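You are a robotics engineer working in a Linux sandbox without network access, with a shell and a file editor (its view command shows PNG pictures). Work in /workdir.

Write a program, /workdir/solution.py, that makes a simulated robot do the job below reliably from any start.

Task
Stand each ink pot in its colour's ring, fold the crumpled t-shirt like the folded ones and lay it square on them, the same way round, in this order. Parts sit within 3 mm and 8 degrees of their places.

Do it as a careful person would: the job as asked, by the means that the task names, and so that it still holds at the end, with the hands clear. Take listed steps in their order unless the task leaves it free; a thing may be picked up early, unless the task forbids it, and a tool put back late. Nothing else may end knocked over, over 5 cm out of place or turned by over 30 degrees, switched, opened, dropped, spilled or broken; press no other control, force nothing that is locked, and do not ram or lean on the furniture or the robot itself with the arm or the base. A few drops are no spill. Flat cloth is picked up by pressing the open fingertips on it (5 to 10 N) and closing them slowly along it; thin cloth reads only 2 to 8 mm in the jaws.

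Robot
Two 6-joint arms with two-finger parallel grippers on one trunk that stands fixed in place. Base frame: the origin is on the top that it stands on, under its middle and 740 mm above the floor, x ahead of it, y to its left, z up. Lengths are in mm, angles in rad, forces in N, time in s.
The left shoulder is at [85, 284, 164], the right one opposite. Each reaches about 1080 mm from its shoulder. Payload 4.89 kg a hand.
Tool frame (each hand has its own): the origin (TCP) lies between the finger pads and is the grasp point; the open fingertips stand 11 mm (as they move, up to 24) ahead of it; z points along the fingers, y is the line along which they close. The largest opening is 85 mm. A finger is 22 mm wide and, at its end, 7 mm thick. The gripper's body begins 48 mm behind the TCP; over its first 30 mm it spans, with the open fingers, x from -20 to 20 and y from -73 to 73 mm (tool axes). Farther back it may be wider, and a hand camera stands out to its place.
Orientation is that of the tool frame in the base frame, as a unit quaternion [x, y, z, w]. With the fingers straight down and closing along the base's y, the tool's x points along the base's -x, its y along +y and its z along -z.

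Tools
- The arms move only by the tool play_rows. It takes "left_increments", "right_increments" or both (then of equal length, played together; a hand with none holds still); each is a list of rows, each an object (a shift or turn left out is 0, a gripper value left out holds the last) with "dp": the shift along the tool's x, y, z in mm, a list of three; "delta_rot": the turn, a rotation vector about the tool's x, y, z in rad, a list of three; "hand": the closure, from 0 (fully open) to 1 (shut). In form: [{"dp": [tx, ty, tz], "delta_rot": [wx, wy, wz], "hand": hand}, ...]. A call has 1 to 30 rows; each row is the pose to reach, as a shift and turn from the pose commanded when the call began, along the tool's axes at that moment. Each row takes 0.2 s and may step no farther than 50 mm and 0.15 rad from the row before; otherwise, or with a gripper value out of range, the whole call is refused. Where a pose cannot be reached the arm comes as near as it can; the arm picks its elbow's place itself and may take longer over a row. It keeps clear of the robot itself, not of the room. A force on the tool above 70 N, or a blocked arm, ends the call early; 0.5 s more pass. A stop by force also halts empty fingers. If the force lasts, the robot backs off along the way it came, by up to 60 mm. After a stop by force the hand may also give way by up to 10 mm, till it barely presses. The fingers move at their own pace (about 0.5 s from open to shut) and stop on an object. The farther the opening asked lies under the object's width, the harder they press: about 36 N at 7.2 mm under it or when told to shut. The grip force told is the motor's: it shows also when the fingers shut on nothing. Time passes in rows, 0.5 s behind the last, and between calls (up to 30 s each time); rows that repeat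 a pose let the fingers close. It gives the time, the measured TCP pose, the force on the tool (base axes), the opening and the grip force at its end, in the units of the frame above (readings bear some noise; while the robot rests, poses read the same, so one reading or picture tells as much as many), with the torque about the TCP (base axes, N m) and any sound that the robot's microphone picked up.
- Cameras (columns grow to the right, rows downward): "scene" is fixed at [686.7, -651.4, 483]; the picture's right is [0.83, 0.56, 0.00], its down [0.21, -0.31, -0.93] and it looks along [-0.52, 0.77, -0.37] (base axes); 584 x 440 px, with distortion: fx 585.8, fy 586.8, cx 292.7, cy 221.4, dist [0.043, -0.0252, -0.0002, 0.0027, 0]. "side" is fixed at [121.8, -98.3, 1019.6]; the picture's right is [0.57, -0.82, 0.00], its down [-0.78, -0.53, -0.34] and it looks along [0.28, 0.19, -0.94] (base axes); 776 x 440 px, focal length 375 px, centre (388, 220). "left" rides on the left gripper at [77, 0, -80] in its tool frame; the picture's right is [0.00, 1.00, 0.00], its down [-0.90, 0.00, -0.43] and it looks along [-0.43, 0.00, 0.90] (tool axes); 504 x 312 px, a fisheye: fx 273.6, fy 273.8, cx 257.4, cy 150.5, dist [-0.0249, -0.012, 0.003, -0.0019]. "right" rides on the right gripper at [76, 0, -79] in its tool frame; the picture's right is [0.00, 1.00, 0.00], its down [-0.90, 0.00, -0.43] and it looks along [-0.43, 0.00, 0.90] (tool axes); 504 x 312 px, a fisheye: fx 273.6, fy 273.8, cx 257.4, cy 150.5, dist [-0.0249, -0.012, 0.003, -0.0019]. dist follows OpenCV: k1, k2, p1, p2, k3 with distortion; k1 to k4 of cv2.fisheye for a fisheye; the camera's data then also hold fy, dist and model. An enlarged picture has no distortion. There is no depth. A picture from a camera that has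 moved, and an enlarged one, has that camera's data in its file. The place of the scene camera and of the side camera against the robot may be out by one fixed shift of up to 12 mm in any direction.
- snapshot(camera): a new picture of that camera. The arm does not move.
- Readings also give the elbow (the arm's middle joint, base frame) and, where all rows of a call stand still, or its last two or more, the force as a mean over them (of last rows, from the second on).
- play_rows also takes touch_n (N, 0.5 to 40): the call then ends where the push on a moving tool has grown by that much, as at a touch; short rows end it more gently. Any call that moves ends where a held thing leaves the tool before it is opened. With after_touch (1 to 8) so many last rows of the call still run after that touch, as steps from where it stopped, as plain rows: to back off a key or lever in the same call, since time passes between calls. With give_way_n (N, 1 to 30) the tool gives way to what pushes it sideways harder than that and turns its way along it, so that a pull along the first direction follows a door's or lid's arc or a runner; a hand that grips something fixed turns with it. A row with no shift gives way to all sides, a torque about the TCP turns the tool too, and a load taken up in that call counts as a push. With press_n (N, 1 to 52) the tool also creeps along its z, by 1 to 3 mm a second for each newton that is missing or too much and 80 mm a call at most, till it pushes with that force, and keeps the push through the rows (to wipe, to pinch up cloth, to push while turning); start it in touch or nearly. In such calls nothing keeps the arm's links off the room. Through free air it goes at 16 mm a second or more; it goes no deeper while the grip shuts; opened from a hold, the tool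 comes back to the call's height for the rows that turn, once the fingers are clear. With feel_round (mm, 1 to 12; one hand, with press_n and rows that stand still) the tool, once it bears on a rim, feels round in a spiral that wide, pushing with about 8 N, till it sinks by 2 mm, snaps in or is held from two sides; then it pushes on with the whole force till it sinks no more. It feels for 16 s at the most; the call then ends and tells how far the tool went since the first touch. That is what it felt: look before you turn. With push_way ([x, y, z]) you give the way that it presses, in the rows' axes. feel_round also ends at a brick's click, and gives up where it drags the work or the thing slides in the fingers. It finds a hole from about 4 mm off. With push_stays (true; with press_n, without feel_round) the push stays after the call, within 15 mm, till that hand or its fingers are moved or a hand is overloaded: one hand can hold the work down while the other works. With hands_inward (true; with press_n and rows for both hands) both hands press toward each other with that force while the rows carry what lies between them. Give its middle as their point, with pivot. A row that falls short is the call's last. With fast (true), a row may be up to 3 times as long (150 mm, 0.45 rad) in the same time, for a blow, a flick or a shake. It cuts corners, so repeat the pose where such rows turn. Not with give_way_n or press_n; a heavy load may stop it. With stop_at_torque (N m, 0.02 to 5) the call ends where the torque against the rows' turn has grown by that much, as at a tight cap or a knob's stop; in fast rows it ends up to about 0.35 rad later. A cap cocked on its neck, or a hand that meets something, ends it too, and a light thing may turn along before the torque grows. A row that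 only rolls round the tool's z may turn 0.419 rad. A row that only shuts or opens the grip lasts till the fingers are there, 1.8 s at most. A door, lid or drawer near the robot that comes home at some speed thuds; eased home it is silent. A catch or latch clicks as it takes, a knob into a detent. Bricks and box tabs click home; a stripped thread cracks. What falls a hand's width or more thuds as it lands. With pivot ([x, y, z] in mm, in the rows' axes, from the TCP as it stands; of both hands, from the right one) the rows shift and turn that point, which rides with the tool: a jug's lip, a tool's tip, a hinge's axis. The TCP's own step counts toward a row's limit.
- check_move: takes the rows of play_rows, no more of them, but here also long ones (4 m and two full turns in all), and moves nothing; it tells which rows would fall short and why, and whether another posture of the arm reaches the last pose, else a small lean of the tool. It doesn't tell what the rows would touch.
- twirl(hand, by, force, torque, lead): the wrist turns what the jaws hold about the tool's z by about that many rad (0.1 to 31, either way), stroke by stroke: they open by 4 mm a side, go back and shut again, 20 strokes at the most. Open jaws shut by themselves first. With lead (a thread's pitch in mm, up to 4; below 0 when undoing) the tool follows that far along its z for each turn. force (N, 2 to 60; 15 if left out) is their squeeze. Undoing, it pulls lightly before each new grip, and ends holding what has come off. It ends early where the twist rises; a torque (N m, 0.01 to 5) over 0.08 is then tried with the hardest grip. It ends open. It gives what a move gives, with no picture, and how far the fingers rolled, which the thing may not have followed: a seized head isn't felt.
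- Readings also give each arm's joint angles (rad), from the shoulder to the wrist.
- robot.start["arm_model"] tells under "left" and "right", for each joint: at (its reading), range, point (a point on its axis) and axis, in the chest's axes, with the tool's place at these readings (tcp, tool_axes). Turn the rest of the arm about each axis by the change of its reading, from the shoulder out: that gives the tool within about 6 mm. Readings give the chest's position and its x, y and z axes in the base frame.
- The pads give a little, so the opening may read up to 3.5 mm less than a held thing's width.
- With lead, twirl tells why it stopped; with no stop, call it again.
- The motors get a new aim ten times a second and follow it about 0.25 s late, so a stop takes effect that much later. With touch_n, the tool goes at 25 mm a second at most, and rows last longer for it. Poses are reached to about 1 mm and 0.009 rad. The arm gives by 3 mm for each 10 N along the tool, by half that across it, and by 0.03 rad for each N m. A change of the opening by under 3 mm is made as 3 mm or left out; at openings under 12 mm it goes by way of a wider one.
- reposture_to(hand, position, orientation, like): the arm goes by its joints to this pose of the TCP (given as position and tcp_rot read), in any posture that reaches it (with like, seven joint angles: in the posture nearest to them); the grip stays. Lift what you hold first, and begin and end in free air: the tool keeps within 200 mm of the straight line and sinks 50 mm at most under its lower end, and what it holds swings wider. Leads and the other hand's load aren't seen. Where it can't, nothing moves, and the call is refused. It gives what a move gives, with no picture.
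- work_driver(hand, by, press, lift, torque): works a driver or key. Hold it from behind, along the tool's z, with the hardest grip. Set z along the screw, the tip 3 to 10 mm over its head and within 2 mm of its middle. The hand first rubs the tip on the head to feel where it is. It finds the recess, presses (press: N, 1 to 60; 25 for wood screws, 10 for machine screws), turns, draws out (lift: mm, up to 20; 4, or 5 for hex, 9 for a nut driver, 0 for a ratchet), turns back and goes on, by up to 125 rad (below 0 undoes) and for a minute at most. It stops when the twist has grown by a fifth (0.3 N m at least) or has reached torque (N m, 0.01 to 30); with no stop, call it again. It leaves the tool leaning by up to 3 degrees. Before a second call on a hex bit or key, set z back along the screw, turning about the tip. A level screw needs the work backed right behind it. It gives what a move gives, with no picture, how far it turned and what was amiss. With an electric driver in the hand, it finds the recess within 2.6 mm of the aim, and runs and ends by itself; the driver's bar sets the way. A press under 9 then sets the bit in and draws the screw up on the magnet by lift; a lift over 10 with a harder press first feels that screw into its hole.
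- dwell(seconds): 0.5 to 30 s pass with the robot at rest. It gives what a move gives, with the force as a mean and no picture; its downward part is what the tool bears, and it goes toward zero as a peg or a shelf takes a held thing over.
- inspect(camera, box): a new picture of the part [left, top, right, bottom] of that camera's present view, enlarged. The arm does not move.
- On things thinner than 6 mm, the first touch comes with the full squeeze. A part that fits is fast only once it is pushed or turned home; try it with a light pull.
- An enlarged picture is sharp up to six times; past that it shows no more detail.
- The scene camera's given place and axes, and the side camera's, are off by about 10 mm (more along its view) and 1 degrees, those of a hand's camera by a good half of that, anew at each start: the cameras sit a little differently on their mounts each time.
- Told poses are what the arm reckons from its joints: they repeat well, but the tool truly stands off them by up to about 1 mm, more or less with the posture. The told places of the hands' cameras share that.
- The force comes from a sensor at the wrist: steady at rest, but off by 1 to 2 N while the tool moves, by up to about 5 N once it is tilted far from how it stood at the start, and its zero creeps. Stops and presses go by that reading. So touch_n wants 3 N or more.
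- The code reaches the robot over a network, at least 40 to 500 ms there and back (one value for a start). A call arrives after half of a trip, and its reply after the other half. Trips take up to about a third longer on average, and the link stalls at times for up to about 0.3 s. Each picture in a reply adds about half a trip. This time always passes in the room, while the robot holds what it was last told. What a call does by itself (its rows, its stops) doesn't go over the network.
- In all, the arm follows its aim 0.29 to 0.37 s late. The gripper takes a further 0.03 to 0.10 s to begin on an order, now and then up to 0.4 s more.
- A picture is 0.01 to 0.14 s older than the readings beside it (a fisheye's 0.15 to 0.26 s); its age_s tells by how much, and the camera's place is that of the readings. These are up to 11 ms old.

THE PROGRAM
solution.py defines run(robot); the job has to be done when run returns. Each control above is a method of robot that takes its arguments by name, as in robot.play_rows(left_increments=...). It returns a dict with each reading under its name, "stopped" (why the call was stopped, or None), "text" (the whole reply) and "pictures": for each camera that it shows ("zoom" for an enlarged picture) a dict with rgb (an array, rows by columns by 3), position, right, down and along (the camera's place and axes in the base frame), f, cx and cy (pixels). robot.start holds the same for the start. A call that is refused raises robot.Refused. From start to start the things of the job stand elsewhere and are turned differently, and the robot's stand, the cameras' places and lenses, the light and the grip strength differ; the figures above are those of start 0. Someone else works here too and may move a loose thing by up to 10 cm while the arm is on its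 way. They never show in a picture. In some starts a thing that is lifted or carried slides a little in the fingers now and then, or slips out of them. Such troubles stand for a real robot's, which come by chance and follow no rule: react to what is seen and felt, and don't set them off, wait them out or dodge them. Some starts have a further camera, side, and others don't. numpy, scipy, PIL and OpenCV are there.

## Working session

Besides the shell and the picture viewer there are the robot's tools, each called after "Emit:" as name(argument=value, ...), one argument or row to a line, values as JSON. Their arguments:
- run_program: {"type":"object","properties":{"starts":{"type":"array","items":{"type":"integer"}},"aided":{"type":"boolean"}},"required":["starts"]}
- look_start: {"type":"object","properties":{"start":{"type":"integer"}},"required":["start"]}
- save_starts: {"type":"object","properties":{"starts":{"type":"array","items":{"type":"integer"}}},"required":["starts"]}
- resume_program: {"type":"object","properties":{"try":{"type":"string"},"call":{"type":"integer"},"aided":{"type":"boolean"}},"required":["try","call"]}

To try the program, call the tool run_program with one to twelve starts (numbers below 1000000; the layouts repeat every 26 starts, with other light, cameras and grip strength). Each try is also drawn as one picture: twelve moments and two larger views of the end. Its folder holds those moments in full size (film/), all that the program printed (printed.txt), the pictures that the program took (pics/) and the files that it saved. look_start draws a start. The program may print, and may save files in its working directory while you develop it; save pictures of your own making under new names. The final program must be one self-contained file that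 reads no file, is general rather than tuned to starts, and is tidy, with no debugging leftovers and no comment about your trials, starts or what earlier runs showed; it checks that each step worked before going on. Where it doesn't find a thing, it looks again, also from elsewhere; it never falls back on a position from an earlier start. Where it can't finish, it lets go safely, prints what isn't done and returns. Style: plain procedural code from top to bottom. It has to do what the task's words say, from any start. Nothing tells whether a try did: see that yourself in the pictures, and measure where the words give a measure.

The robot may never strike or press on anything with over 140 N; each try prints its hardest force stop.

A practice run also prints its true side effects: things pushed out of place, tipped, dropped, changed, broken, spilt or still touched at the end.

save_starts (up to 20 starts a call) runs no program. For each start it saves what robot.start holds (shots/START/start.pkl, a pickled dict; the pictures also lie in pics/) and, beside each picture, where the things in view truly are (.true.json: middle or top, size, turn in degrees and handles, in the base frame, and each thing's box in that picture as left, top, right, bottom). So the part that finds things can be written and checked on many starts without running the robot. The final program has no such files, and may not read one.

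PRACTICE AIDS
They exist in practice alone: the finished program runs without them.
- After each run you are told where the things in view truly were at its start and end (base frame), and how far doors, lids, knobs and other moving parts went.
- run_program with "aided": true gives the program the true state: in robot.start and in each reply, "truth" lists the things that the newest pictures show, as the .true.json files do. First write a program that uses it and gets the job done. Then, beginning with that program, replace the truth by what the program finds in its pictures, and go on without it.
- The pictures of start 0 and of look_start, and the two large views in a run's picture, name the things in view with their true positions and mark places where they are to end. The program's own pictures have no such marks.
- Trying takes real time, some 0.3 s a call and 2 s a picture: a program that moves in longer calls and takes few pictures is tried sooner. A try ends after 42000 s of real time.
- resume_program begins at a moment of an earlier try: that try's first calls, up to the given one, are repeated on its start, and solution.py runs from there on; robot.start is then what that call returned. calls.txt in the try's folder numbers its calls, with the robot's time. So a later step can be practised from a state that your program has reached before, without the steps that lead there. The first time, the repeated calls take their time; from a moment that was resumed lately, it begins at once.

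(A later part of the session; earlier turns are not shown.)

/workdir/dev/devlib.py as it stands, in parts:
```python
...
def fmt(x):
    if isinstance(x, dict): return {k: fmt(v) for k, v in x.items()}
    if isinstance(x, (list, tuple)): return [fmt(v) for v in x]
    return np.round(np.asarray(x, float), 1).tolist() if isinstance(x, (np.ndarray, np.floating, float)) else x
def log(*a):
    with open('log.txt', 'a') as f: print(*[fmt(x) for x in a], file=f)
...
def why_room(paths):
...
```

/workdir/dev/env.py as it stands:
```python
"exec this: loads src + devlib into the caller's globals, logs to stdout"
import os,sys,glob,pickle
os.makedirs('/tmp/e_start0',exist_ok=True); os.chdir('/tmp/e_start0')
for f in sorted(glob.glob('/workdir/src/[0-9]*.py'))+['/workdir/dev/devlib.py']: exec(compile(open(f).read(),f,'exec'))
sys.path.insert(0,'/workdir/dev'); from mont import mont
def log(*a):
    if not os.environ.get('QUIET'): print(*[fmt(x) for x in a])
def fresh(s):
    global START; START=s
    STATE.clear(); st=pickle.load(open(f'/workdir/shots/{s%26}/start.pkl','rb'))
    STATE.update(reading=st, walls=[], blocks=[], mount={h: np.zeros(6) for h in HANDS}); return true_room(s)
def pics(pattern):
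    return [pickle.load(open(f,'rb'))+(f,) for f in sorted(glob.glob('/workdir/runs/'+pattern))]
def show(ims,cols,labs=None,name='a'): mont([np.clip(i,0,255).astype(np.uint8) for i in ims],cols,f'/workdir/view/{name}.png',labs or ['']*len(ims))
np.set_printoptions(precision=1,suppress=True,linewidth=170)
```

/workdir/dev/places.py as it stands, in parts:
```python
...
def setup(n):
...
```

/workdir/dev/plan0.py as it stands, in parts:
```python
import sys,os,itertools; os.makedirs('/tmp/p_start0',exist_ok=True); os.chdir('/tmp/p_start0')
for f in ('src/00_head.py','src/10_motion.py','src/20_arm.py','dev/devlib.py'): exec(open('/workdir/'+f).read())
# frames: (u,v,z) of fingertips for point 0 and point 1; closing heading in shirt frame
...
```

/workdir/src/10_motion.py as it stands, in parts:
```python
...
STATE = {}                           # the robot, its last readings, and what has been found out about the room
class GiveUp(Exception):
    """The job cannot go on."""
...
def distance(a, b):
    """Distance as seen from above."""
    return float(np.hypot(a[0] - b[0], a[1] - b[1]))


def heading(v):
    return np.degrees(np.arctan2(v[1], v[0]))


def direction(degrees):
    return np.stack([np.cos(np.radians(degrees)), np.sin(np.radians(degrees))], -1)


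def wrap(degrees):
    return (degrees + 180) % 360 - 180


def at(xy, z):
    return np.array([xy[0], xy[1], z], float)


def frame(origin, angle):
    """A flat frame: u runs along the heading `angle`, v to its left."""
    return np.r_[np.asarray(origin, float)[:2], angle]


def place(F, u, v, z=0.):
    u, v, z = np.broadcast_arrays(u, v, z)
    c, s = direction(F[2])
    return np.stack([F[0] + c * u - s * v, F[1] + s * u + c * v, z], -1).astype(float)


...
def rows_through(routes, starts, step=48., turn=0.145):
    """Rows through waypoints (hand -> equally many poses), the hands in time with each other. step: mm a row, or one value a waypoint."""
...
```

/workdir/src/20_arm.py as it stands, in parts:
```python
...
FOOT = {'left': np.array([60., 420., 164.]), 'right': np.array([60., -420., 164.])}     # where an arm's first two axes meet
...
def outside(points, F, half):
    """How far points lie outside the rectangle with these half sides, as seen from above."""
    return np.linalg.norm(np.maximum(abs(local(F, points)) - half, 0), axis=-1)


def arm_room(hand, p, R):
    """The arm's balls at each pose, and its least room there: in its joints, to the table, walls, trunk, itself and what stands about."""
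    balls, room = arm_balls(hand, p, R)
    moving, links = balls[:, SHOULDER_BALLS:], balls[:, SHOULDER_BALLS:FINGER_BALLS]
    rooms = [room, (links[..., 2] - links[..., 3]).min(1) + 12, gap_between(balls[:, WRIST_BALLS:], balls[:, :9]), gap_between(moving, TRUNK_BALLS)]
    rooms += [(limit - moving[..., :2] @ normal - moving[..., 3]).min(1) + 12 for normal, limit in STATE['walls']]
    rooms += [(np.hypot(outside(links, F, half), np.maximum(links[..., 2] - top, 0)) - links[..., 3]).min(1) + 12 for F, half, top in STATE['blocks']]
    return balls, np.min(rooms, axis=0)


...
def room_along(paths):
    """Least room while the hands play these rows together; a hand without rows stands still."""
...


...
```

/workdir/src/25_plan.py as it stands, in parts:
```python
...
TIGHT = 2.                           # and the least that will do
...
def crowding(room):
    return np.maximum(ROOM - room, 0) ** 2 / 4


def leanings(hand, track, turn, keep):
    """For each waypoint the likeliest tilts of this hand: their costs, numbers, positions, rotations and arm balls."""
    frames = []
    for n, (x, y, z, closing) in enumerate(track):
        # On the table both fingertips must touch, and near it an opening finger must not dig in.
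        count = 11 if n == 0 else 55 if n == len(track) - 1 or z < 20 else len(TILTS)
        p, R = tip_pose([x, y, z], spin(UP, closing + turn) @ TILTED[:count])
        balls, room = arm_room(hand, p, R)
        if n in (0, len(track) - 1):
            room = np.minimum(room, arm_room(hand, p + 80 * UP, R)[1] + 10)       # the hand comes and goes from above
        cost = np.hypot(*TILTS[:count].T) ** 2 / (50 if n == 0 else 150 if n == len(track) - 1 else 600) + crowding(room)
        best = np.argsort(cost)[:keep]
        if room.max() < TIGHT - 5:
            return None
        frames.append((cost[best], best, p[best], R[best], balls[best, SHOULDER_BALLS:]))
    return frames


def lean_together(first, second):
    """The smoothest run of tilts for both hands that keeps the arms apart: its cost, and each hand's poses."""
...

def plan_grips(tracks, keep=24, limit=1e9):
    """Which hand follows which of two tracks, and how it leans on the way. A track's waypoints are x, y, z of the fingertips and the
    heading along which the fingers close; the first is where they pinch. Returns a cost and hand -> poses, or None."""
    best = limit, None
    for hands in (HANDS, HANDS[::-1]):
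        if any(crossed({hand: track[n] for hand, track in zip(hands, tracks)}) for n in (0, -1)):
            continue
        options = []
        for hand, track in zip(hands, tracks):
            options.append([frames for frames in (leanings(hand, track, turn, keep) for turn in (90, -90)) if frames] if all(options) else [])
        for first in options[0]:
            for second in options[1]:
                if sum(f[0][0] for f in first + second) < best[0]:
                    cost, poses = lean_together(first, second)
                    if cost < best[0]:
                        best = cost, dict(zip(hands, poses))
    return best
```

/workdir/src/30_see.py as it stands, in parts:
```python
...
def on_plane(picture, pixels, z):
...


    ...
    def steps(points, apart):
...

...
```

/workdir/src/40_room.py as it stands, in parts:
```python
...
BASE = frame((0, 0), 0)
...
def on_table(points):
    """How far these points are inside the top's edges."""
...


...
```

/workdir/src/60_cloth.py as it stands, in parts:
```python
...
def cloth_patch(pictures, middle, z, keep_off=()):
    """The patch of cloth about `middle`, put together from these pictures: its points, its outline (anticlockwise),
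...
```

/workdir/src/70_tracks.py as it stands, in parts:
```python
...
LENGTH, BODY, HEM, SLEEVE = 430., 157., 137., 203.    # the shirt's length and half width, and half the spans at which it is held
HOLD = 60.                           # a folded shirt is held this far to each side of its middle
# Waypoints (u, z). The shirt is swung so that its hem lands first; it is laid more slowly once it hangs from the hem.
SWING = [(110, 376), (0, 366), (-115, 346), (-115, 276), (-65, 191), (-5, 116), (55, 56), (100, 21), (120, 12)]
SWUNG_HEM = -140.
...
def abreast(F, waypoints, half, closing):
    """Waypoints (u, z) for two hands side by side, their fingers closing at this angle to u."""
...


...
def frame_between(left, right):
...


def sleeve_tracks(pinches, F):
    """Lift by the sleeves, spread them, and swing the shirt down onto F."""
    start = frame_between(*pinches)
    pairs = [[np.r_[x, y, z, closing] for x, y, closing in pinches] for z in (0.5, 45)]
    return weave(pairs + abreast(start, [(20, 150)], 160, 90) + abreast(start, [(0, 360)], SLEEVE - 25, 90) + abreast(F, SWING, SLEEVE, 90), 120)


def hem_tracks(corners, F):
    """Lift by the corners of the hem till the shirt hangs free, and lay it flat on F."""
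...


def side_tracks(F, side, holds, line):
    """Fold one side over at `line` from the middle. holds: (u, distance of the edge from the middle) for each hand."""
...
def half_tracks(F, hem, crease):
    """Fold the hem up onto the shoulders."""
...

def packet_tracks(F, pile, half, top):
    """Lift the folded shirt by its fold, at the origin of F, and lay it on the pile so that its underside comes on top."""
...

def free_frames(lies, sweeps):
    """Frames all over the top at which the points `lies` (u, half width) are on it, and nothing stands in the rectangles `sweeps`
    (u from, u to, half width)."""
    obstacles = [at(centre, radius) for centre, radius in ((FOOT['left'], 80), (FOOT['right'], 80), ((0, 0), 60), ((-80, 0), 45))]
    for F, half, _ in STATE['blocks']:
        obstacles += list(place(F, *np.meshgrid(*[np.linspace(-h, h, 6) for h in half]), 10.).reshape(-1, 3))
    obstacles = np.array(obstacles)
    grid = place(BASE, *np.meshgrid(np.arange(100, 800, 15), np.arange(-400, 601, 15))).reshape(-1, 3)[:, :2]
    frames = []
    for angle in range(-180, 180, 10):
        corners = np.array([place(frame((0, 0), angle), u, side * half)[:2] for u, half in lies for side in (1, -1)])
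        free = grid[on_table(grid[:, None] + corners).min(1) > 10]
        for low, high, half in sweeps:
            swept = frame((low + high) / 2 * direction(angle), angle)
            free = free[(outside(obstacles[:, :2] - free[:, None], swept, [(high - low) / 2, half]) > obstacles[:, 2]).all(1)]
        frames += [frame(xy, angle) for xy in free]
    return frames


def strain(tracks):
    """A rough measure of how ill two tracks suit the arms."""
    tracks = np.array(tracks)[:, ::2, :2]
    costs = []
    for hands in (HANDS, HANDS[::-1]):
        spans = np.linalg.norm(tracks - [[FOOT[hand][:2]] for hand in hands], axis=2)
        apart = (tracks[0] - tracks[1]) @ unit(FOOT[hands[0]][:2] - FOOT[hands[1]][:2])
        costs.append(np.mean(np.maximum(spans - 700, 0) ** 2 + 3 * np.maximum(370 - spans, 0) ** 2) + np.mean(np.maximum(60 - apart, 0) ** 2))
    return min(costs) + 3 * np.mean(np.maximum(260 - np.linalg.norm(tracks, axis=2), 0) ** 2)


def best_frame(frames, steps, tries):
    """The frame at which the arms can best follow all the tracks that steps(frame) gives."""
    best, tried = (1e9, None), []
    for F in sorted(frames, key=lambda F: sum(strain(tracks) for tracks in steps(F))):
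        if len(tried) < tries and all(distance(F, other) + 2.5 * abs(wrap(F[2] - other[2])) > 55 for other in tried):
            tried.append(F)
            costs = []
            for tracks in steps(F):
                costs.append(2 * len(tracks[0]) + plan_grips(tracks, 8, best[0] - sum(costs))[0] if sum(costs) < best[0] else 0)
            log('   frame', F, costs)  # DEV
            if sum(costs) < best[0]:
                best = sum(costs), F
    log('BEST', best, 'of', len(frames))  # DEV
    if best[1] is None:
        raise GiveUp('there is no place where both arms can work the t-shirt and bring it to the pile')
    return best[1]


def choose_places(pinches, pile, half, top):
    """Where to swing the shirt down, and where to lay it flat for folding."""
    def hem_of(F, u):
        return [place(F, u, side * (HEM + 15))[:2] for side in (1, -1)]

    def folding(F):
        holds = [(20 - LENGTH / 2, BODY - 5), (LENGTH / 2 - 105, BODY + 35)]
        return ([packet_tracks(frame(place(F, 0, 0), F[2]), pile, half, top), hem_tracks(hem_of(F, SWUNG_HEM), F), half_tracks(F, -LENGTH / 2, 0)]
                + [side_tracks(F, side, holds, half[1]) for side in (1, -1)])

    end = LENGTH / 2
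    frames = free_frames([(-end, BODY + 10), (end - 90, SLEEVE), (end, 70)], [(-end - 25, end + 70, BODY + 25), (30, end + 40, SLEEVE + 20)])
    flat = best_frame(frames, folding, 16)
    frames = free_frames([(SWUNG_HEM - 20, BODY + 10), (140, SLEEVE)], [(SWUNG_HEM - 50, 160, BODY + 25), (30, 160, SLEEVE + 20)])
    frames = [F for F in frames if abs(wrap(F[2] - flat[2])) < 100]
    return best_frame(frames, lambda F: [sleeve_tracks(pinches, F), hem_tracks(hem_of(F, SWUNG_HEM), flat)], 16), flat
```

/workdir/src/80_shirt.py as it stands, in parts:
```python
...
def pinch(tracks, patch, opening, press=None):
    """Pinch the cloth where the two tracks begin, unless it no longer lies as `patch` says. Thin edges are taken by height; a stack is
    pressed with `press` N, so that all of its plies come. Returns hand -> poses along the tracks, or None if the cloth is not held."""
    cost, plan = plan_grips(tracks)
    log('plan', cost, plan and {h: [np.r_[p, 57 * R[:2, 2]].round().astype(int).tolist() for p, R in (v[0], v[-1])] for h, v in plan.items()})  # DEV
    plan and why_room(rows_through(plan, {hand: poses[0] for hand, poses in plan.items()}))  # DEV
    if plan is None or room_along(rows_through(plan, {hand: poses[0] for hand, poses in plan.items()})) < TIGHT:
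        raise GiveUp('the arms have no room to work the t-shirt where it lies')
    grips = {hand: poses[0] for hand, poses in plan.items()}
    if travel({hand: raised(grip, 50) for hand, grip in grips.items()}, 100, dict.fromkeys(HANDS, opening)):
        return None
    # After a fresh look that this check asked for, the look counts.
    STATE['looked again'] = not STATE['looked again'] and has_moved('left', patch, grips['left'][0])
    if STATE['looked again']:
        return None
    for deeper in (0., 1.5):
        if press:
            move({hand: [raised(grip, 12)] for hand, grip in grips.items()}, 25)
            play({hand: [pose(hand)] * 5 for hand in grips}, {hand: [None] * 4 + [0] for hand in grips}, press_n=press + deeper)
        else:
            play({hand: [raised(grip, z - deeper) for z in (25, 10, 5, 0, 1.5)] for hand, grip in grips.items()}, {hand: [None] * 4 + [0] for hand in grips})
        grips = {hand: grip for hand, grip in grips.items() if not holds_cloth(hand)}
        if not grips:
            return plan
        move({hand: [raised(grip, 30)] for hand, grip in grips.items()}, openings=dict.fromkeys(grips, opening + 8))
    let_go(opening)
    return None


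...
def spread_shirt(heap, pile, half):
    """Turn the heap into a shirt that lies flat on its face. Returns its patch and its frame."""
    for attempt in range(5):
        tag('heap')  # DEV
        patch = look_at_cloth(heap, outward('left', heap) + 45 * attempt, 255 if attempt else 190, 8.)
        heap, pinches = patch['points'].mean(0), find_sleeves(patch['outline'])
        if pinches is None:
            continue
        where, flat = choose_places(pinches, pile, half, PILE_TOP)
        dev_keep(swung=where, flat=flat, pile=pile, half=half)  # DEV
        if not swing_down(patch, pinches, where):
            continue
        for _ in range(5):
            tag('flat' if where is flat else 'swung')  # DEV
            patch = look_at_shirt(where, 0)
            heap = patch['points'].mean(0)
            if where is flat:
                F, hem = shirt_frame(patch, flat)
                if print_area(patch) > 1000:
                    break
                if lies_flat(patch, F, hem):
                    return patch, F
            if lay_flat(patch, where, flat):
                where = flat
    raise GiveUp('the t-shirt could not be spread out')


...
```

```bash
cd /workdir && export OMP_NUM_THREADS=1 && ls runs | tr '\n' ' ' && ls runs/030_start23/my | grep pkl | tr '\n' ' ' && cat > /tmp/t1.py <<'EOF'
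exec(open('/workdir/dev/env.py').read())
for pat in ('030_*/my/*_flat.pkl','030_*/my/*_pile.pkl','030_*/my/*_heap.pkl','030_*/my/*_swung.pkl','029_*/my/*_pile.pkl','029_*/my/*_flat.pkl'):
    for p, r, T, f in pics(pat):
        STATE.clear(); STATE.update(edges=[], blocks=[])
        mid = on_plane(p, np.array([p['cx'], p['cy']]), 5)
        z = 38 if 'pile' in f else 4
        patch = cloth_patch([p], mid, z)
        print(f[-40:], patch and (int(patch['area']/100), [int((patch['vivid']>t).sum()*2.25) for t in (.25,.35,.45,.55)], round(patch['plain'],2)))
EOF
python3 /tmp/t1.py
```

```text
003_start0 004_start0 005_start12 005_start2 005_start3 005_start9 006_start0 006_start10 006_start13 006_start17 006_start18 006_start19 006_start20 006_start26 006_start4 006_start6 006_start7 006_start8 007_start1 008_start1 009_start1 010_start1 011_start1 012_start1 013_start1 014_start1 015_start1 016_start1 017_start1 018_start1 019_start105 019_start27 019_start53 019_start79 020_start1 021_start1 022_start1 023_start1 024_start1 025_start1 026_start1 027_start0 027_start1 028_start0 028_start2 028_start9 029_start0 029_start1 029_start2 029_start22 029_start3 029_start4 029_start8 029_start9 030_start0 030_start17 030_start23 030_start6 031_start0 031_start26 031_start52 001_survey.pkl 002_survey.pkl 003_survey.pkl 004_rackr.pkl 005_rackr.pkl 006_rackr.pkl 007_rackl.pkl 008_rackl.pkl 009_rackl.pkl 010_pot.pkl 011_pot.pkl 012_ring.pkl 013_pot.pkl 014_pot.pkl 015_ring.pkl 016_pot.pkl 017_pot.pkl 018_ring.pkl 019_pot.pkl 020_pot.pkl 021_ring.pkl 022_pot.pkl 023_pot.pkl 024_ring.pkl 025_check.pkl 026_check.pkl 027_search.pkl 028_search.pkl 029_search.pkl 030_search.pkl 031_search.pkl 032_search.pkl 033_search.pkl 034_check.pkl 035_check.pkl 036_pile.pkl 037_heap.pkl 038_heap.pkl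 040_swung.pkl 041_swung.pkl 042_flat.pkl 043_flat.pkl 044_side.pkl 045_side.pkl 046_side.pkl 047_side.pkl 048_packet.pkl 049_packet.pkl 050_end.pkl workdir/runs/030_start23/my/042_flat.pkl (1409, [38, 0, 0, 0], np.float64(1.0))
workdir/runs/030_start23/my/043_flat.pkl (414, [0, 0, 0, 0], np.float64(0.29))
/workdir/runs/030_start0/my/032_pile.pkl (364, [1534, 814, 344, 69], np.float64(1.0))
workdir/runs/030_start17/my/028_pile.pkl (365, [1703, 945, 481, 186], np.float64(1.0))
workdir/runs/030_start23/my/036_pile.pkl (368, [1437, 852, 407, 135], np.float64(1.0))
/workdir/runs/030_start6/my/043_pile.pkl (365, [1260, 668, 328, 81], np.float64(1.0))
/workdir/runs/030_start0/my/033_heap.pkl (425, [171, 81, 2, 0], np.float64(1.0))
workdir/runs/030_start17/my/029_heap.pkl (435, [155, 58, 0, 0], np.float64(1.0))
workdir/runs/030_start17/my/030_heap.pkl (341, [94, 13, 0, 0], np.float64(0.73))
workdir/runs/030_start23/my/037_heap.pkl (426, [346, 191, 85, 4], np.float64(1.0))
workdir/runs/030_start23/my/038_heap.pkl (321, [63, 22, 0, 0], np.float64(0.37))
/workdir/runs/030_start6/my/044_heap.pkl (430, [103, 13, 0, 0], np.float64(1.0))
/workdir/runs/030_start6/my/045_heap.pkl (345, [112, 9, 0, 0], np.float64(0.74))
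orkdir/runs/030_start23/my/040_swung.pkl (992, [686, 344, 153, 36], np.float64(1.0))
orkdir/runs/030_start23/my/041_swung.pkl (356, [47, 0, 0, 0], np.float64(0.41))
workdir/runs/030_start6/my/047_swung.pkl (967, [497, 240, 54, 0], np.float64(0.97))
workdir/runs/030_start6/my/048_swung.pkl (475, [2, 0, 0, 0], np.float64(0.28))
/workdir/runs/029_start0/my/010_pile.pkl (378, [1811, 987, 470, 175], np.float64(1.0))
/workdir/runs/029_start1/my/012_pile.pkl (356, [1640, 933, 524, 177], np.float64(1.0))
/workdir/runs/029_start2/my/012_pile.pkl (417, [2346, 1284, 726, 328], np.float64(1.0))
workdir/runs/029_start22/my/010_pile.pkl (378, [2592, 1433, 828, 456], np.float64(1.0))
/workdir/runs/029_start3/my/010_pile.pkl (357, [1428, 825, 409, 112], np.float64(1.0))
/workdir/runs/029_start4/my/010_pile.pkl (350, [1811, 870, 366, 67], np.float64(1.0))
/workdir/runs/029_start8/my/010_pile.pkl (383, [2045, 1120, 639, 306], np.float64(1.0))
/workdir/runs/029_start9/my/012_pile.pkl (377, [1667, 949, 501, 207], np.float64(1.0))
```

```bash
cd /workdir && export OMP_NUM_THREADS=1 && sed -i 's/if print_area(patch) > 1000:/if print_area(patch) > 300:/' src/80_shirt.py && python3 - <<'EOF'
p='src/70_tracks.py'; s=open(p).read()
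a=s.index('def best_frame('); b=s.index('def choose_places(')
s=s[:a]+'''def best_frame(frames, steps, tries):
    """The frame at which the arms can best follow all the tracks that steps(frame) gives: first among frames that lie well apart,
    then among the neighbours of the best."""
    best, tried = (1e9, None), []

    def apart(F, other):
        return distance(F, other) + 2.5 * abs(wrap(F[2] - other[2]))

    for spacing in (50, 20, 10):
        if spacing == 50:
            order = sorted(frames, key=lambda F: sum(strain(tracks) for tracks in steps(F)))
        else:
            order = [] if best[1] is None else sorted(frames, key=lambda F: apart(F, best[1]))
        count = len(tried) + (tries if spacing == 50 else tries // 3)
        for F in order:
            if len(tried) < count and all(apart(F, other) > spacing for other in tried):
                tried.append(F)
                total = 0.
                for tracks in steps(F):
                    total += 2 * len(tracks[0]) + plan_grips(tracks, 12, best[0] - total)[0] if total < best[0] else 0
                log('   frame', F, total)  # DEV
                if total < best[0]:
                    best = total, F
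    log('BEST', best, 'of', len(frames))  # DEV
    if best[1] is None:
        raise GiveUp('there is no place where both arms can work the t-shirt and bring it to the pile')
    return best[1]


'''+s[b:]
s=s.replace("""    frames = free_frames([(-end, BODY + 10), (end - 90, SLEEVE), (end, 70)], [(-end - 25, end + 70, BODY + 25), (30, end + 40, SLEEVE + 20)])
    flat = best_frame(frames, folding, 16)""","""    frames = free_frames([(-end, BODY + 5), (end - 90, SLEEVE - 15), (end, 70)], [(-end - 15, end + 55, BODY + 20), (30, end + 30, SLEEVE + 15)])
    flat = best_frame(frames, folding, 36)""")
s=s.replace("hem_tracks(hem_of(F, SWUNG_HEM), flat)], 16), flat","hem_tracks(hem_of(F, SWUNG_HEM), flat)], 24), flat")
s=s.replace("""        return ([packet_tracks(frame(place(F, 0, 0), F[2]), pile, half, top), hem_tracks(hem_of(F, SWUNG_HEM), F), half_tracks(F, -LENGTH / 2, 0)]
                + [side_tracks(F, side, holds, half[1]) for side in (1, -1)])""","""        return ([side_tracks(F, side, holds, half[1]) for side in (1, -1)]
                + [half_tracks(F, -LENGTH / 2, 0), packet_tracks(F, pile, half, top), hem_tracks(hem_of(F, SWUNG_HEM), F)])""")
s=s.replace("HOLD = 60. ","HOLD = 66. ")
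open(p,'w').write(s)
EOF
time python3 dev/places.py 0 4 6 7 8 10 13 17 18 19 20 23 5 24 25 3 22 9 1
```

```text
0 [415.0, 140.0, 0.0] [370.0, 155.0, 90.0] [(28, 30), (110, 29), (85, 27), (0, 67), (37, 32), (127, 29)] 23
4 [355.0, 65.0, 90.0] [370.0, 155.0, 90.0] [(63, 21), (44, 28), (85, 27), (0, 67), (37, 32), (127, 29)] 25
6 [400.0, 110.0, 0.0] [370.0, 155.0, 90.0] [(49, 33), (113, 29), (85, 27), (0, 67), (37, 32), (127, 29)] 22
7 [355.0, 65.0, 90.0] [370.0, 155.0, 90.0] [(80, 9), (44, 28), (85, 27), (0, 67), (37, 32), (127, 29)] 25
8 [355.0, 65.0, 90.0] [370.0, 155.0, 90.0] [(72, 10), (44, 28), (85, 27), (0, 67), (37, 32), (127, 29)] 24
10 [415.0, 140.0, 0.0] [370.0, 155.0, 90.0] [(29, 30), (110, 29), (85, 27), (0, 67), (37, 32), (127, 29)] 21
13 [355.0, 80.0, 90.0] [370.0, 155.0, 90.0] [(60, 27), (37, 28), (85, 27), (0, 67), (37, 32), (127, 29)] 26
17 [355.0, 95.0, 90.0] [370.0, 155.0, 90.0] [(290, 0), (37, 28), (85, 27), (0, 67), (37, 32), (127, 29)] 22
18 [355.0, 80.0, 90.0] [370.0, 155.0, 90.0] [(81, 11), (37, 28), (85, 27), (0, 67), (37, 32), (127, 29)] 22
19 [355.0, 80.0, 90.0] [370.0, 155.0, 90.0] [(83, 12), (37, 28), (85, 27), (0, 67), (37, 32), (127, 29)] 23
20 [415.0, 140.0, 0.0] [370.0, 155.0, 90.0] [(28, 15), (110, 29), (85, 27), (0, 67), (37, 32), (127, 29)] 19
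23 [355.0, 35.0, -100.0] [370.0, 110.0, -90.0] [(30, 30), (36, 32), (0, 68), (84, 40), (45, 27), (61, 29)] 27
5 [295.0, -10.0, -90.0] [310.0, 140.0, -90.0] [(73, 31), (66, 24), (0, 55), (334, 13), (92, 29), (118, 26)] 21
24 [295.0, -10.0, -90.0] [310.0, 140.0, -90.0] [(55, 31), (66, 24), (0, 55), (334, 13), (92, 29), (118, 26)] 21
25 [295.0, -10.0, -90.0] [310.0, 140.0, -90.0] [(157, 21), (66, 24), (0, 55), (334, 13), (92, 29), (118, 26)] 23
3 [310.0, -25.0, -100.0] [310.0, 50.0, -100.0] [(74, 32), (69, 29), (0, 69), (408, 9), (53, 28), (111, 30)] 27
22 [310.0, 140.0, 0.0] [235.0, 185.0, 30.0] [(54, 31), (397, 19), (299, 10), (22, 26), (371, 11), (358, 17)] 9
9 [535.0, 200.0, -50.0] [490.0, 230.0, -60.0] [(0, 36), (14, 31), (7, 38), (64, 31), (44, 28), (126, 16)] 46
1 GIVEUP
real	4m8.017s
user	7m47.939s
sys	0m0.158s
```

```bash
cd /workdir && export OMP_NUM_THREADS=1 && cat > /tmp/t2.py <<'EOF'
exec(open('/workdir/dev/places.py').read().split("if __name__")[0])
for n, sw in ((7,(355,65,90)),(17,(355,95,90)),(18,(355,80,90)),(20,(415,140,0))):
    pinches,pile,half=setup(n); print(n, pinches, frame_between(*pinches))
    tr=sleeve_tracks(pinches,frame(sw[:2],sw[2])); c,plan=plan_grips(tr)
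    why_room(plan); print('rows'); why_room(rows_through(plan,{h:p[0] for h,p in plan.items()}))
    print(c, len(tr[0]), [round(heading(plan['left'][i][0]-plan['right'][i][0])) for i in range(len(tr[0]))])
EOF
python3 /tmp/t2.py
```

```text
7 [array([365.9, 359.8, -75.2]), array([385.2, 138. ,  66.1])] [375.6 248.9   5. ]
rows
      why left 50 {'wall0': [9, 26, [180.0, 216.0, 394.0]], 'wall1': [9, 26, [180.0, 216.0, 394.0]]}
80.2802403412564 18 [95, 95, 95, 94, 94, 111, 127, 144, 162, -180, -179, -179, -179, -179, -179, -179, -178, -178]
17 [array([235. , 331.5, -36.3]), array([ 389.3,  171. , -255. ])] [312.2 251.2  43.9]
      why left 16 {'table': [13, 0, [247.0, 348.0, 23.0]]}
rows
      why left 47 {'table': [13, 0, [247.0, 348.0, 23.0]], 'wall0': [0, 22, [171.0, 238.0, 393.0]], 'wall1': [0, 22, [171.0, 238.0, 393.0]]}
290.43745803326345 16 [129, 129, 131, 131, 131, 146, 162, -179, -178, -179, -179, -179, -179, -179, -178, -178]
18 [array([317.6, 373.2, -41. ]), array([ 458.3,  200.7, -259.7])] [387.9 287.   39.2]
rows
      why left 44 {'wall0': [11, 20, [185.0, 237.0, 393.0]], 'wall1': [11, 20, [185.0, 237.0, 393.0]]}
81.4328281224197 16 [128, 128, 128, 128, 127, 145, 162, -179, -179, -179, -179, -179, -179, -179, -179, -179]
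20 [array([285.9, 370.3, -51.2]), array([ 393.9,  175.6, -269.9])] [339.9 272.9  29. ]
rows
      why left 38 {'wall0': [15, 6, [280.0, 429.0, 211.0]], 'wall1': [15, 6, [280.0, 429.0, 211.0]]}
28.11405061740759 15 [117, 117, 118, 118, 118, 104, 89, 89, 88, 88, 89, 89, 90, 90, 90]
```

```bash
cd /workdir && export OMP_NUM_THREADS=1 && python3 - <<'EOF'
p='src/25_plan.py'; s=open(p).read()
s=s.replace("""                    cost, poses = lean_together(first, second)
                    if cost < best[0]:
                        best = cost, dict(zip(hands, poses))
""","""                    cost, poses = lean_together(first, second)
                    plan = dict(zip(hands, poses))
                    cost += 2 * crowding(room_of(plan)) if cost < best[0] else 0
                    if cost < best[0]:
                        best = cost, plan
""")
s=s.replace('''def plan_grips(''','''def room_of(plan):
    return room_along(rows_through(plan, {hand: poses[0] for hand, poses in plan.items()}, 30))


def plan_grips(''')
open(p,'w').write(s)
p='src/80_shirt.py'; s=open(p).read()
s=s.replace("if plan is None or room_along(rows_through(plan, {hand: poses[0] for hand, poses in plan.items()})) < TIGHT:","if plan is None or room_of(plan) < TIGHT:")
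open(p,'w').write(s)
p='src/20_arm.py'; s=open(p).read()
s=s.replace("rooms += [(limit - moving[..., :2] @ normal - moving[..., 3]).min(1) + 12 for","rooms += [(limit - moving[..., :2] @ normal - moving[..., 3]).min(1) + 6 for")
open(p,'w').write(s)

p='src/70_tracks.py'; s=open(p).read()
a=s.index('def free_frames('); b=s.index('def strain(')
s=s[:a]+'''def free_frames(lies, sweeps):
    """Frames all over the top at which the points `lies` (u, half width) are on it, and nothing stands in the rectangles `sweeps`
    (u from, u to, half width). Each comes with a cost for the margin that it lacks."""
    obstacles = [at(centre, radius) for centre, radius in ((FOOT['left'], 80), (FOOT['right'], 80), ((0, 0), 60), ((-80, 0), 45))]
    for F, half, _ in STATE['blocks']:
        obstacles += list(place(F, *np.meshgrid(*[np.linspace(-h, h, 6) for h in half]), 10.).reshape(-1, 3))
    obstacles = np.array(obstacles)
    grid = place(BASE, *np.meshgrid(np.arange(100, 800, 15), np.arange(-400, 601, 15))).reshape(-1, 3)[:, :2]
    frames = []
    for angle in range(-180, 180, 10):
        corners = np.array([place(frame((0, 0), angle), u, side * half)[:2] for u, half in lies for side in (1, -1)])
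        margins = [on_table(grid[:, None] + corners).min(1)]
        for low, high, half in sweeps:
            swept = frame((low + high) / 2 * direction(angle), angle)
            margins.append((outside(obstacles[:, :2] - grid[:, None], swept, [(high - low) / 2, half]) - obstacles[:, 2]).min(1))
        frames += [(crowding(margin).sum(), frame(xy, angle)) for xy, margin in zip(grid, np.transpose(margins)) if margin.min() > 0]
    return frames


'''+s[b:]
s=s.replace("order = sorted(frames, key=lambda F: sum(strain(tracks) for tracks in steps(F)))","order = sorted(frames, key=lambda option: 20 * option[0] + sum(strain(tracks) for tracks in steps(option[1])))")
s=s.replace("sorted(frames, key=lambda F: apart(F, best[1]))","sorted(frames, key=lambda option: apart(option[1], best[1]))")
s=s.replace("        for F in order:\n","        for total, F in order:\n").replace("                total = 0.\n","")
s=s.replace("frames = [F for F in frames if abs(wrap(F[2] - flat[2])) < 100]","frames = [(cost, F) for cost, F in frames if abs(wrap(F[2] - flat[2])) < 100]")
s=s.replace("[(-end, BODY + 5), (end - 90, SLEEVE - 15), (end, 70)]","[(-end, BODY + 10), (end - 90, SLEEVE), (end, 70)]")
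s=s.replace("abreast(F, SWING, SLEEVE, 90), 120)","abreast(F, SWING, SLEEVE, 90))")
open(p,'w').write(s)
EOF
sed -i 's/return int(c),int(room_along.*/return int(c),int(room_of(plan))/' dev/places.py; time python3 dev/places.py 0 4 6 7 8 10 13 17 18 19 20 23 5 24 25 3 22 9
```

```text
0 [340.0, 95.0, -90.0] [340.0, 170.0, -90.0] [(78, 29), (127, 24), (0, 49), (397, 13), (130, 24), (189, 24)] 35
4 [340.0, 65.0, -90.0] [340.0, 170.0, -90.0] [(64, 30), (104, 26), (0, 49), (397, 13), (130, 24), (189, 24)] 35
6 [340.0, 95.0, -90.0] [340.0, 170.0, -90.0] [(105, 29), (127, 24), (0, 49), (397, 13), (130, 24), (189, 24)] 38
7 [340.0, 110.0, -100.0] [340.0, 170.0, -90.0] [(62, 29), (115, 29), (0, 49), (397, 13), (130, 24), (189, 24)] 36
8 [340.0, 110.0, -100.0] [340.0, 170.0, -90.0] [(82, 28), (115, 29), (0, 49), (397, 13), (130, 24), (189, 24)] 37
10 [340.0, 95.0, -90.0] [340.0, 170.0, -90.0] [(79, 29), (127, 24), (0, 49), (397, 13), (130, 24), (189, 24)] 36
13 [340.0, 95.0, -90.0] [340.0, 170.0, -90.0] [(57, 29), (127, 24), (0, 49), (397, 13), (130, 24), (189, 24)] 36
17 [340.0, 110.0, -100.0] [340.0, 170.0, -90.0] [(420, 13), (115, 29), (0, 49), (397, 13), (130, 24), (189, 24)] 37
18 [340.0, 65.0, -90.0] [340.0, 170.0, -90.0] [(69, 29), (104, 26), (0, 49), (397, 13), (130, 24), (189, 24)] 36
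19 [340.0, 110.0, -100.0] [340.0, 170.0, -90.0] [(58, 29), (115, 29), (0, 49), (397, 13), (130, 24), (189, 24)] 32
20 [340.0, 95.0, -90.0] [340.0, 170.0, -90.0] [(77, 29), (127, 24), (0, 49), (397, 13), (130, 24), (189, 24)] 35
23 [400.0, 35.0, 0.0] [340.0, 65.0, 30.0] [(34, 37), (73, 33), (119, 21), (12, 54), (124, 25), (100, 29)] 38
5 [355.0, 125.0, 0.0] [295.0, 125.0, 30.0] [(57, 32), (178, 27), (640, 7), (12, 36), (276, 22), (207, 24)] 26
24 [355.0, 125.0, 0.0] [295.0, 125.0, 30.0] [(41, 32), (178, 27), (640, 7), (12, 36), (276, 22), (207, 24)] 26
25 [355.0, 125.0, 0.0] [295.0, 125.0, 30.0] [(200, 21), (178, 27), (640, 7), (12, 36), (276, 22), (207, 24)] 26
3 [295.0, -10.0, -90.0] [310.0, 65.0, -100.0] [(126, 28), (118, 29), (0, 60), (853, 9), (98, 28), (159, 28)] 35
22 [325.0, 140.0, 0.0] [235.0, 185.0, 30.0] [(81, 30), (479, 19), (812, 4), (38, 26), (612, 16), (587, 17)] 12
9 [520.0, 200.0, -50.0] [490.0, 245.0, -60.0] [(3, 31), (28, 29), (16, 31), (109, 28), (128, 21), (240, 16)] 46
real	5m37.838s
user	10m8.318s
sys	0m9.540s
```

```bash
cd /workdir && export OMP_NUM_THREADS=1 && cat > dev/brute.py <<'EOF'
exec(open('/workdir/dev/places.py').read().split("def one")[0])
def one(n):
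    os.environ['QUIET']='1'; t0=time.time(); pinches,pile,half=setup(n); end=215
    frames = free_frames([(-end, BODY + 10), (end - 90, SLEEVE), (end, 70)], [(-end - 15, end + 55, BODY + 20), (30, end + 30, SLEEVE + 15)])
    holds=[(20-215,152),(110,192)]; res=[]; best=1e9
    for c,F in sorted(frames,key=lambda o:o[0]):
        if (round((F[0]-100)/15)+round((F[1]+400)/15))%2: continue
        hem=[place(F,SWUNG_HEM,s*152)[:2] for s in (1,-1)]; costs=[c]
        steps=[side_tracks(F,1,holds,91),side_tracks(F,-1,holds,91),half_tracks(F,-215,0),packet_tracks(F,pile,half,42.),hem_tracks(hem,F)]
        for t in steps:
            if sum(costs)<best+250: costs.append(plan_grips(t,12,best+250-sum(costs))[0])
        if len(costs)==6 and sum(costs)<best+249: res.append((int(sum(costs)),fmt(F),[int(c) for c in costs],int(sum(strain(t) for t in steps)))); best=min(best,sum(costs))
    return n,len(frames),int(time.time()-t0),sorted(res)[:14]
if __name__=='__main__':
    with mp.Pool(2) as pool:
        for r in pool.imap(one,list(map(int,sys.argv[1:]))): print(r[:3],*r[3],sep='\n',flush=True)
EOF
time timeout 570 python3 dev/brute.py 0 5 3 22
```

```text
(0, 447, 35)
(945, [340.0, 170.0, -90.0], [16, 0, 397, 181, 202, 147], 91371)
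(973, [355.0, 185.0, -90.0], [90, 0, 390, 175, 196, 120], 83978)
(1010, [355.0, 155.0, -90.0], [139, 0, 390, 166, 193, 120], 76358)
(1074, [310.0, 170.0, 50.0], [167, 401, 0, 119, 212, 173], 111282)
(1082, [325.0, 155.0, -90.0], [74, 0, 401, 221, 207, 177], 99446)
(1101, [325.0, 155.0, 40.0], [79, 439, 2, 196, 211, 172], 79249)
(1104, [340.0, 170.0, 80.0], [157, 558, 0, 75, 234, 78], 96387)
(1127, [355.0, 125.0, 90.0], [196, 547, 0, 38, 290, 54], 57854)
(1130, [325.0, 155.0, 50.0], [253, 315, 5, 187, 211, 157], 92411)
(1154, [325.0, 185.0, 50.0], [293, 371, 0, 100, 212, 175], 98506)
(1604, [325.0, 125.0, 0.0], [0, 426, 18, 718, 150, 289], 92799)
(2110, [280.0, 170.0, 30.0], [0, 1130, 12, 451, 285, 230], 120408)
(2118, [295.0, 155.0, 30.0], [0, 1280, 6, 410, 211, 209], 99293)
(2630, [310.0, 110.0, 10.0], [0, 479, 15, 1295, 182, 658], 84534)
(5, 188, 18)
(1545, [295.0, 125.0, 30.0], [188, 639, 12, 276, 216, 210], 94588)
(1565, [280.0, 140.0, 40.0], [366, 493, 7, 250, 230, 216], 125085)
(1695, [310.0, 140.0, -90.0], [282, 0, 504, 465, 233, 209], 107236)
(1696, [295.0, 95.0, 30.0], [307, 415, 12, 526, 202, 232], 96768)
(1981, [280.0, 140.0, 30.0], [138, 916, 12, 466, 220, 226], 112869)
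(2131, [280.0, 110.0, 30.0], [187, 539, 12, 880, 222, 289], 110053)
(2134, [310.0, 110.0, -90.0], [164, 0, 799, 460, 541, 168], 96968)
(4725, [265.0, 155.0, 20.0], [124, 3170, 23, 635, 330, 442], 135228)
(4748, [280.0, 140.0, 20.0], [102, 3469, 21, 634, 218, 301], 111999)
(5461, [295.0, 65.0, 90.0], [69, 1458, 2, 864, 2963, 102], 68830)
(3, 208, 29)
(1991, [310.0, 20.0, -100.0], [260, 0, 981, 133, 511, 105], 66136)
(2109, [310.0, 110.0, -90.0], [168, 0, 799, 460, 512, 168], 96688)
(2127, [280.0, 50.0, -50.0], [341, 38, 800, 576, 136, 234], 112801)
(2138, [295.0, 95.0, -80.0], [269, 6, 957, 486, 193, 224], 96678)
(2178, [295.0, 125.0, -90.0], [231, 0, 721, 652, 319, 254], 115548)
(2204, [280.0, 50.0, -60.0], [282, 19, 743, 804, 149, 205], 94500)
(2228, [295.0, 95.0, -90.0], [76, 0, 1117, 519, 323, 192], 103381)
(2231, [310.0, 80.0, -90.0], [144, 0, 859, 542, 530, 156], 85805)
(2764, [280.0, 20.0, 80.0], [39, 1922, 2, 211, 411, 175], 84754)
(2956, [265.0, 5.0, 80.0], [19, 2135, 6, 196, 412, 187], 94315)
(6655, [280.0, 50.0, 90.0], [2, 1928, 2, 352, 4235, 134], 77082)
(22, 2, 1)
(6500, [235.0, 185.0, 30.0], [297, 815, 38, 612, 594, 4142], 194042)
real	0m49.019s
user	1m24.423s
sys	0m1.157s
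```

```bash
cd /workdir && export OMP_NUM_THREADS=1 && cat > /tmp/t2.py <<'EOF'
exec(open('/workdir/dev/places.py').read().split("if __name__")[0])
for n, F, side in ((0,(340,170,-90),-1),(0,(325,155,40),1),(5,(295,125,30),1),(5,(310,140,-90),-1),(3,(310,20,-100),-1),(22,(235,185,30),1)):
    pinches,pile,half=setup(n); F=frame(F[:2],F[2]); print('==',n,F)
    for holds in ([(20-215,152),(110,192)],[(50-215,152),(110,192)],[(20-215,152),(85,192)],[(20-215,152),(130,180)]):
        tr=side_tracks(F,side,holds,91); c,plan=plan_grips(tr)
        if plan is None: print(holds, None); continue
        print(holds,int(c),int(room_of(plan)), {h:[int(np.degrees(np.arccos(-R[2,2]))) for p,R in v] for h,v in plan.items()})
        if holds[0][0]==-195 and holds[1][0]==110: why_room(rows_through(plan,{h:p[0] for h,p in plan.items()}))
EOF
python3 /tmp/t2.py
```

```text
== 0 [340. 170. -90.]
[(-195, 152), (110, 192)] 397 13 {'left': [58, 46, 46, 46, 46], 'right': [45, 31, 20, 9, 9]}
      why left 9 {'table': [13, 0, [202.0, 345.0, 23.0]]}
[(-165, 152), (110, 192)] 468 13 {'left': [58, 46, 35, 35, 35], 'right': [45, 31, 20, 9, 9]}
[(-195, 152), (85, 192)] 443 13 {'left': [58, 46, 35, 24, 35], 'right': [45, 31, 20, 9, 9]}
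[(-195, 152), (130, 180)] 375 13 {'left': [58, 46, 46, 46, 46], 'right': [31, 20, 9, 9, 9]}
== 0 [325. 155.  40.]
[(-195, 152), (110, 192)] 440 10 {'right': [0, 31, 31, 31, 31], 'left': [20, 9, 9, 9, 9]}
      why right 9 {'wall0': [16, 0, [87.0, 135.0, 24.0]], 'wall1': [16, 0, [87.0, 135.0, 24.0]]}
[(-165, 152), (110, 192)] 521 9 {'right': [9, 29, 29, 29, 29], 'left': [31, 20, 9, 9, 9]}
[(-195, 152), (85, 192)] 448 10 {'right': [0, 31, 31, 31, 31], 'left': [31, 20, 9, 9, 9]}
[(-195, 152), (130, 180)] 447 10 {'right': [0, 31, 31, 31, 31], 'left': [20, 9, 9, 9, 9]}
== 5 [295. 125.  30.]
[(-195, 152), (110, 192)] 640 7 {'right': [0, 35, 35, 35, 35], 'left': [31, 31, 20, 9, 9]}
      why right 11 {'trunk': [18, 0, [57.0, 147.0, 24.0]], 'wall0': [13, 0, [57.0, 147.0, 24.0]]}
      why arms 9.9 0
[(-165, 152), (110, 192)] 1093 -2 {'right': [0, 35, 35, 31, 31], 'left': [20, 15, 15, 15, 15]}
[(-195, 152), (85, 192)] 649 7 {'right': [0, 35, 35, 35, 35], 'left': [31, 31, 20, 9, 9]}
[(-195, 152), (130, 180)] 652 7 {'right': [0, 35, 35, 35, 35], 'left': [31, 31, 20, 9, 9]}
== 5 [310. 140. -90.]
[(-195, 152), (110, 192)] 504 13 {'left': [58, 46, 46, 46, 46], 'right': [31, 20, 9, 9, 9]}
      why left 8 {'table': [13, 0, [172.0, 315.0, 23.0]]}
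      why right 8 {'trunk': [18, 0, [132.0, 17.0, 27.0]]}
      why arms 13.7 0
[(-165, 152), (110, 192)] 775 7 {'left': [58, 46, 42, 35, 35], 'right': [45, 31, 20, 9, 9]}
[(-195, 152), (85, 192)] 559 12 {'left': [58, 46, 42, 35, 35], 'right': [45, 31, 20, 9, 9]}
[(-195, 152), (130, 180)] 527 13 {'left': [58, 46, 46, 46, 46], 'right': [31, 20, 9, 9, 9]}
== 3 [ 310.   20. -100.]
[(-195, 152), (110, 192)] 981 9 {'left': [45, 24, 24, 24, 24], 'right': [0, 17, 17, 17, 17]}
      why arms 9.3 0
[(-165, 152), (110, 192)] 857 21 {'left': [31, 24, 17, 17, 17], 'right': [0, 17, 17, 17, 17]}
[(-195, 152), (85, 192)] 774 19 {'left': [45, 35, 24, 24, 24], 'right': [10, 15, 15, 15, 15]}
[(-195, 152), (130, 180)] 1957 -13 {'left': [45, 35, 24, 24, 24], 'right': [10, 17, 17, 17, 17]}
== 22 [235. 185.  30.]
[(-195, 152), (110, 192)] 812 4 {'right': [0, 53, 53, 53, 52], 'left': [31, 46, 35, 35, 42]}
      why right 14 {'wall0': [10, 0, [-3.0, 207.0, 24.0]]}
      why arms 16.0 1
[(-165, 152), (110, 192)] 1456 -10 {'right': [20, 48, 45, 45, 35], 'left': [31, 46, 35, 35, 42]}
[(-195, 152), (85, 192)] 838 4 {'right': [0, 53, 53, 53, 52], 'left': [45, 59, 46, 46, 52]}
[(-195, 152), (130, 180)] 918 1 {'right': [9, 53, 60, 60, 52], 'left': [31, 35, 35, 35, 42]}
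```

```bash
cd /workdir && export OMP_NUM_THREADS=1 && python3 - <<'EOF'
p='src/70_tracks.py'; s=open(p).read()
s=s.replace("[(-end, BODY + 10), (end - 90, SLEEVE), (end, 70)]","[(-end, BODY + 10), (end - 90, SLEEVE - 22), (end, 70)]")
s=s.replace("[(SWUNG_HEM - 20, BODY + 10), (140, SLEEVE)]","[(SWUNG_HEM - 20, BODY + 10), (130, SLEEVE - 10)]")
s=s.replace("best_frame(frames, folding, 36)","best_frame(frames, folding, 48)")
open(p,'w').write(s)
p='src/25_plan.py'; s=open(p).read()
s=s.replace("count = 11 if n == 0 else","count = 9 if n == 0 else")
open(p,'w').write(s)
EOF
sed -i 's/(end - 90, SLEEVE), (end, 70)/(end - 90, SLEEVE - 22), (end, 70)/' dev/brute.py; time timeout 570 python3 dev/brute.py 0 5 3 22 23 | cut -c1-100 | awk '/^\([0-9]+, [0-9]+, [0-9]+\)$/{n=0} n++<7'; time python3 dev/places.py 0 7 17 20 23 5 3 22
```

```text
(0, 549, 32)
(575, [385.0, 155.0, 90.0], [184, 73, 0, 46, 223, 46], 56969)
(640, [370.0, 140.0, 90.0], [82, 183, 0, 37, 285, 50], 57259)
(663, [370.0, 170.0, 90.0], [134, 200, 0, 50, 221, 56], 66922)
(719, [385.0, 185.0, 90.0], [188, 213, 0, 49, 212, 56], 66272)
(1064, [325.0, 155.0, 40.0], [42, 439, 2, 196, 211, 172], 79249)
(1233, [310.0, 170.0, 40.0], [47, 546, 0, 218, 211, 208], 95704)
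(5, 227, 14)
(1159, [295.0, 125.0, 40.0], [207, 410, 7, 134, 218, 180], 106257)
(1545, [295.0, 125.0, 30.0], [188, 639, 12, 276, 217, 210], 94588)
(1944, [280.0, 140.0, 30.0], [138, 916, 12, 428, 221, 226], 112869)
(2100, [310.0, 80.0, 90.0], [65, 1144, 0, 159, 644, 86], 63678)
(5441, [295.0, 65.0, 90.0], [49, 1458, 2, 864, 2963, 102], 68830)
(3, 261, 26)
(1420, [325.0, 95.0, -90.0], [72, 0, 781, 180, 245, 140], 81021)
(1460, [325.0, 65.0, -90.0], [72, 0, 754, 271, 234, 127], 71476)
(1501, [325.0, 35.0, -90.0], [72, 0, 1000, 121, 200, 105], 63015)
(2089, [310.0, 80.0, -90.0], [1, 0, 859, 542, 530, 156], 85805)
(2464, [310.0, 20.0, -90.0], [1, 0, 1130, 293, 917, 121], 67297)
(2724, [280.0, 20.0, 80.0], [0, 1922, 2, 211, 411, 175], 84754)
(22, 6, 2)
(3344, [250.0, 170.0, 40.0], [303, 643, 15, 690, 757, 932], 176043)
(6729, [235.0, 185.0, 30.0], [297, 815, 38, 659, 775, 4142], 194042)
(23, 803, 55)
(458, [370.0, 110.0, -90.0], [36, 0, 136, 98, 97, 89], 55756)
(506, [385.0, 95.0, -90.0], [182, 0, 82, 62, 87, 90], 46657)
(580, [385.0, 125.0, -90.0], [182, 0, 104, 126, 83, 84], 52148)
(599, [340.0, 80.0, 30.0], [130, 135, 9, 113, 102, 109], 53399)
(613, [355.0, 125.0, -80.0], [63, 0, 191, 134, 97, 126], 65157)
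(630, [340.0, 80.0, 40.0], [189, 144, 7, 90, 102, 96], 60342)
0 [385.0, 110.0, 10.0] [385.0, 155.0, 90.0] [(52, 31), (120, 30), (73, 40), (0, 67), (46, 32), (191, 24)] 29
7 [385.0, 110.0, 10.0] [385.0, 155.0, 90.0] [(35, 31), (120, 30), (73, 40), (0, 67), (46, 32), (191, 24)] 29
17 [370.0, 110.0, 90.0] [385.0, 155.0, 90.0] [(829, 1), (52, 29), (73, 40), (0, 67), (46, 32), (191, 24)] 31
20 [385.0, 110.0, 10.0] [385.0, 155.0, 90.0] [(53, 30), (120, 30), (73, 40), (0, 67), (46, 32), (191, 24)] 29
23 [415.0, 50.0, 0.0] [370.0, 110.0, -90.0] [(32, 36), (73, 29), (0, 62), (136, 36), (87, 29), (90, 29)] 40
5 [370.0, 95.0, 0.0] [295.0, 110.0, 40.0] [(58, 32), (169, 29), (366, 12), (12, 43), (150, 23), (211, 24)] 25
3 [370.0, 80.0, 0.0] [295.0, 50.0, -50.0] [(53, 36), (160, 23), (32, 45), (489, 9), (484, 10), (131, 29)] 34
22 [295.0, 155.0, 10.0] [250.0, 170.0, 40.0] [(113, 28), (443, 24), (645, 6), (15, 28), (688, 9), (677, 11)] 14
real	1m30.273s
user	2m8.915s
sys	0m1.245s

real	2m5.519s
user	3m54.923s
sys	0m4.401s
```

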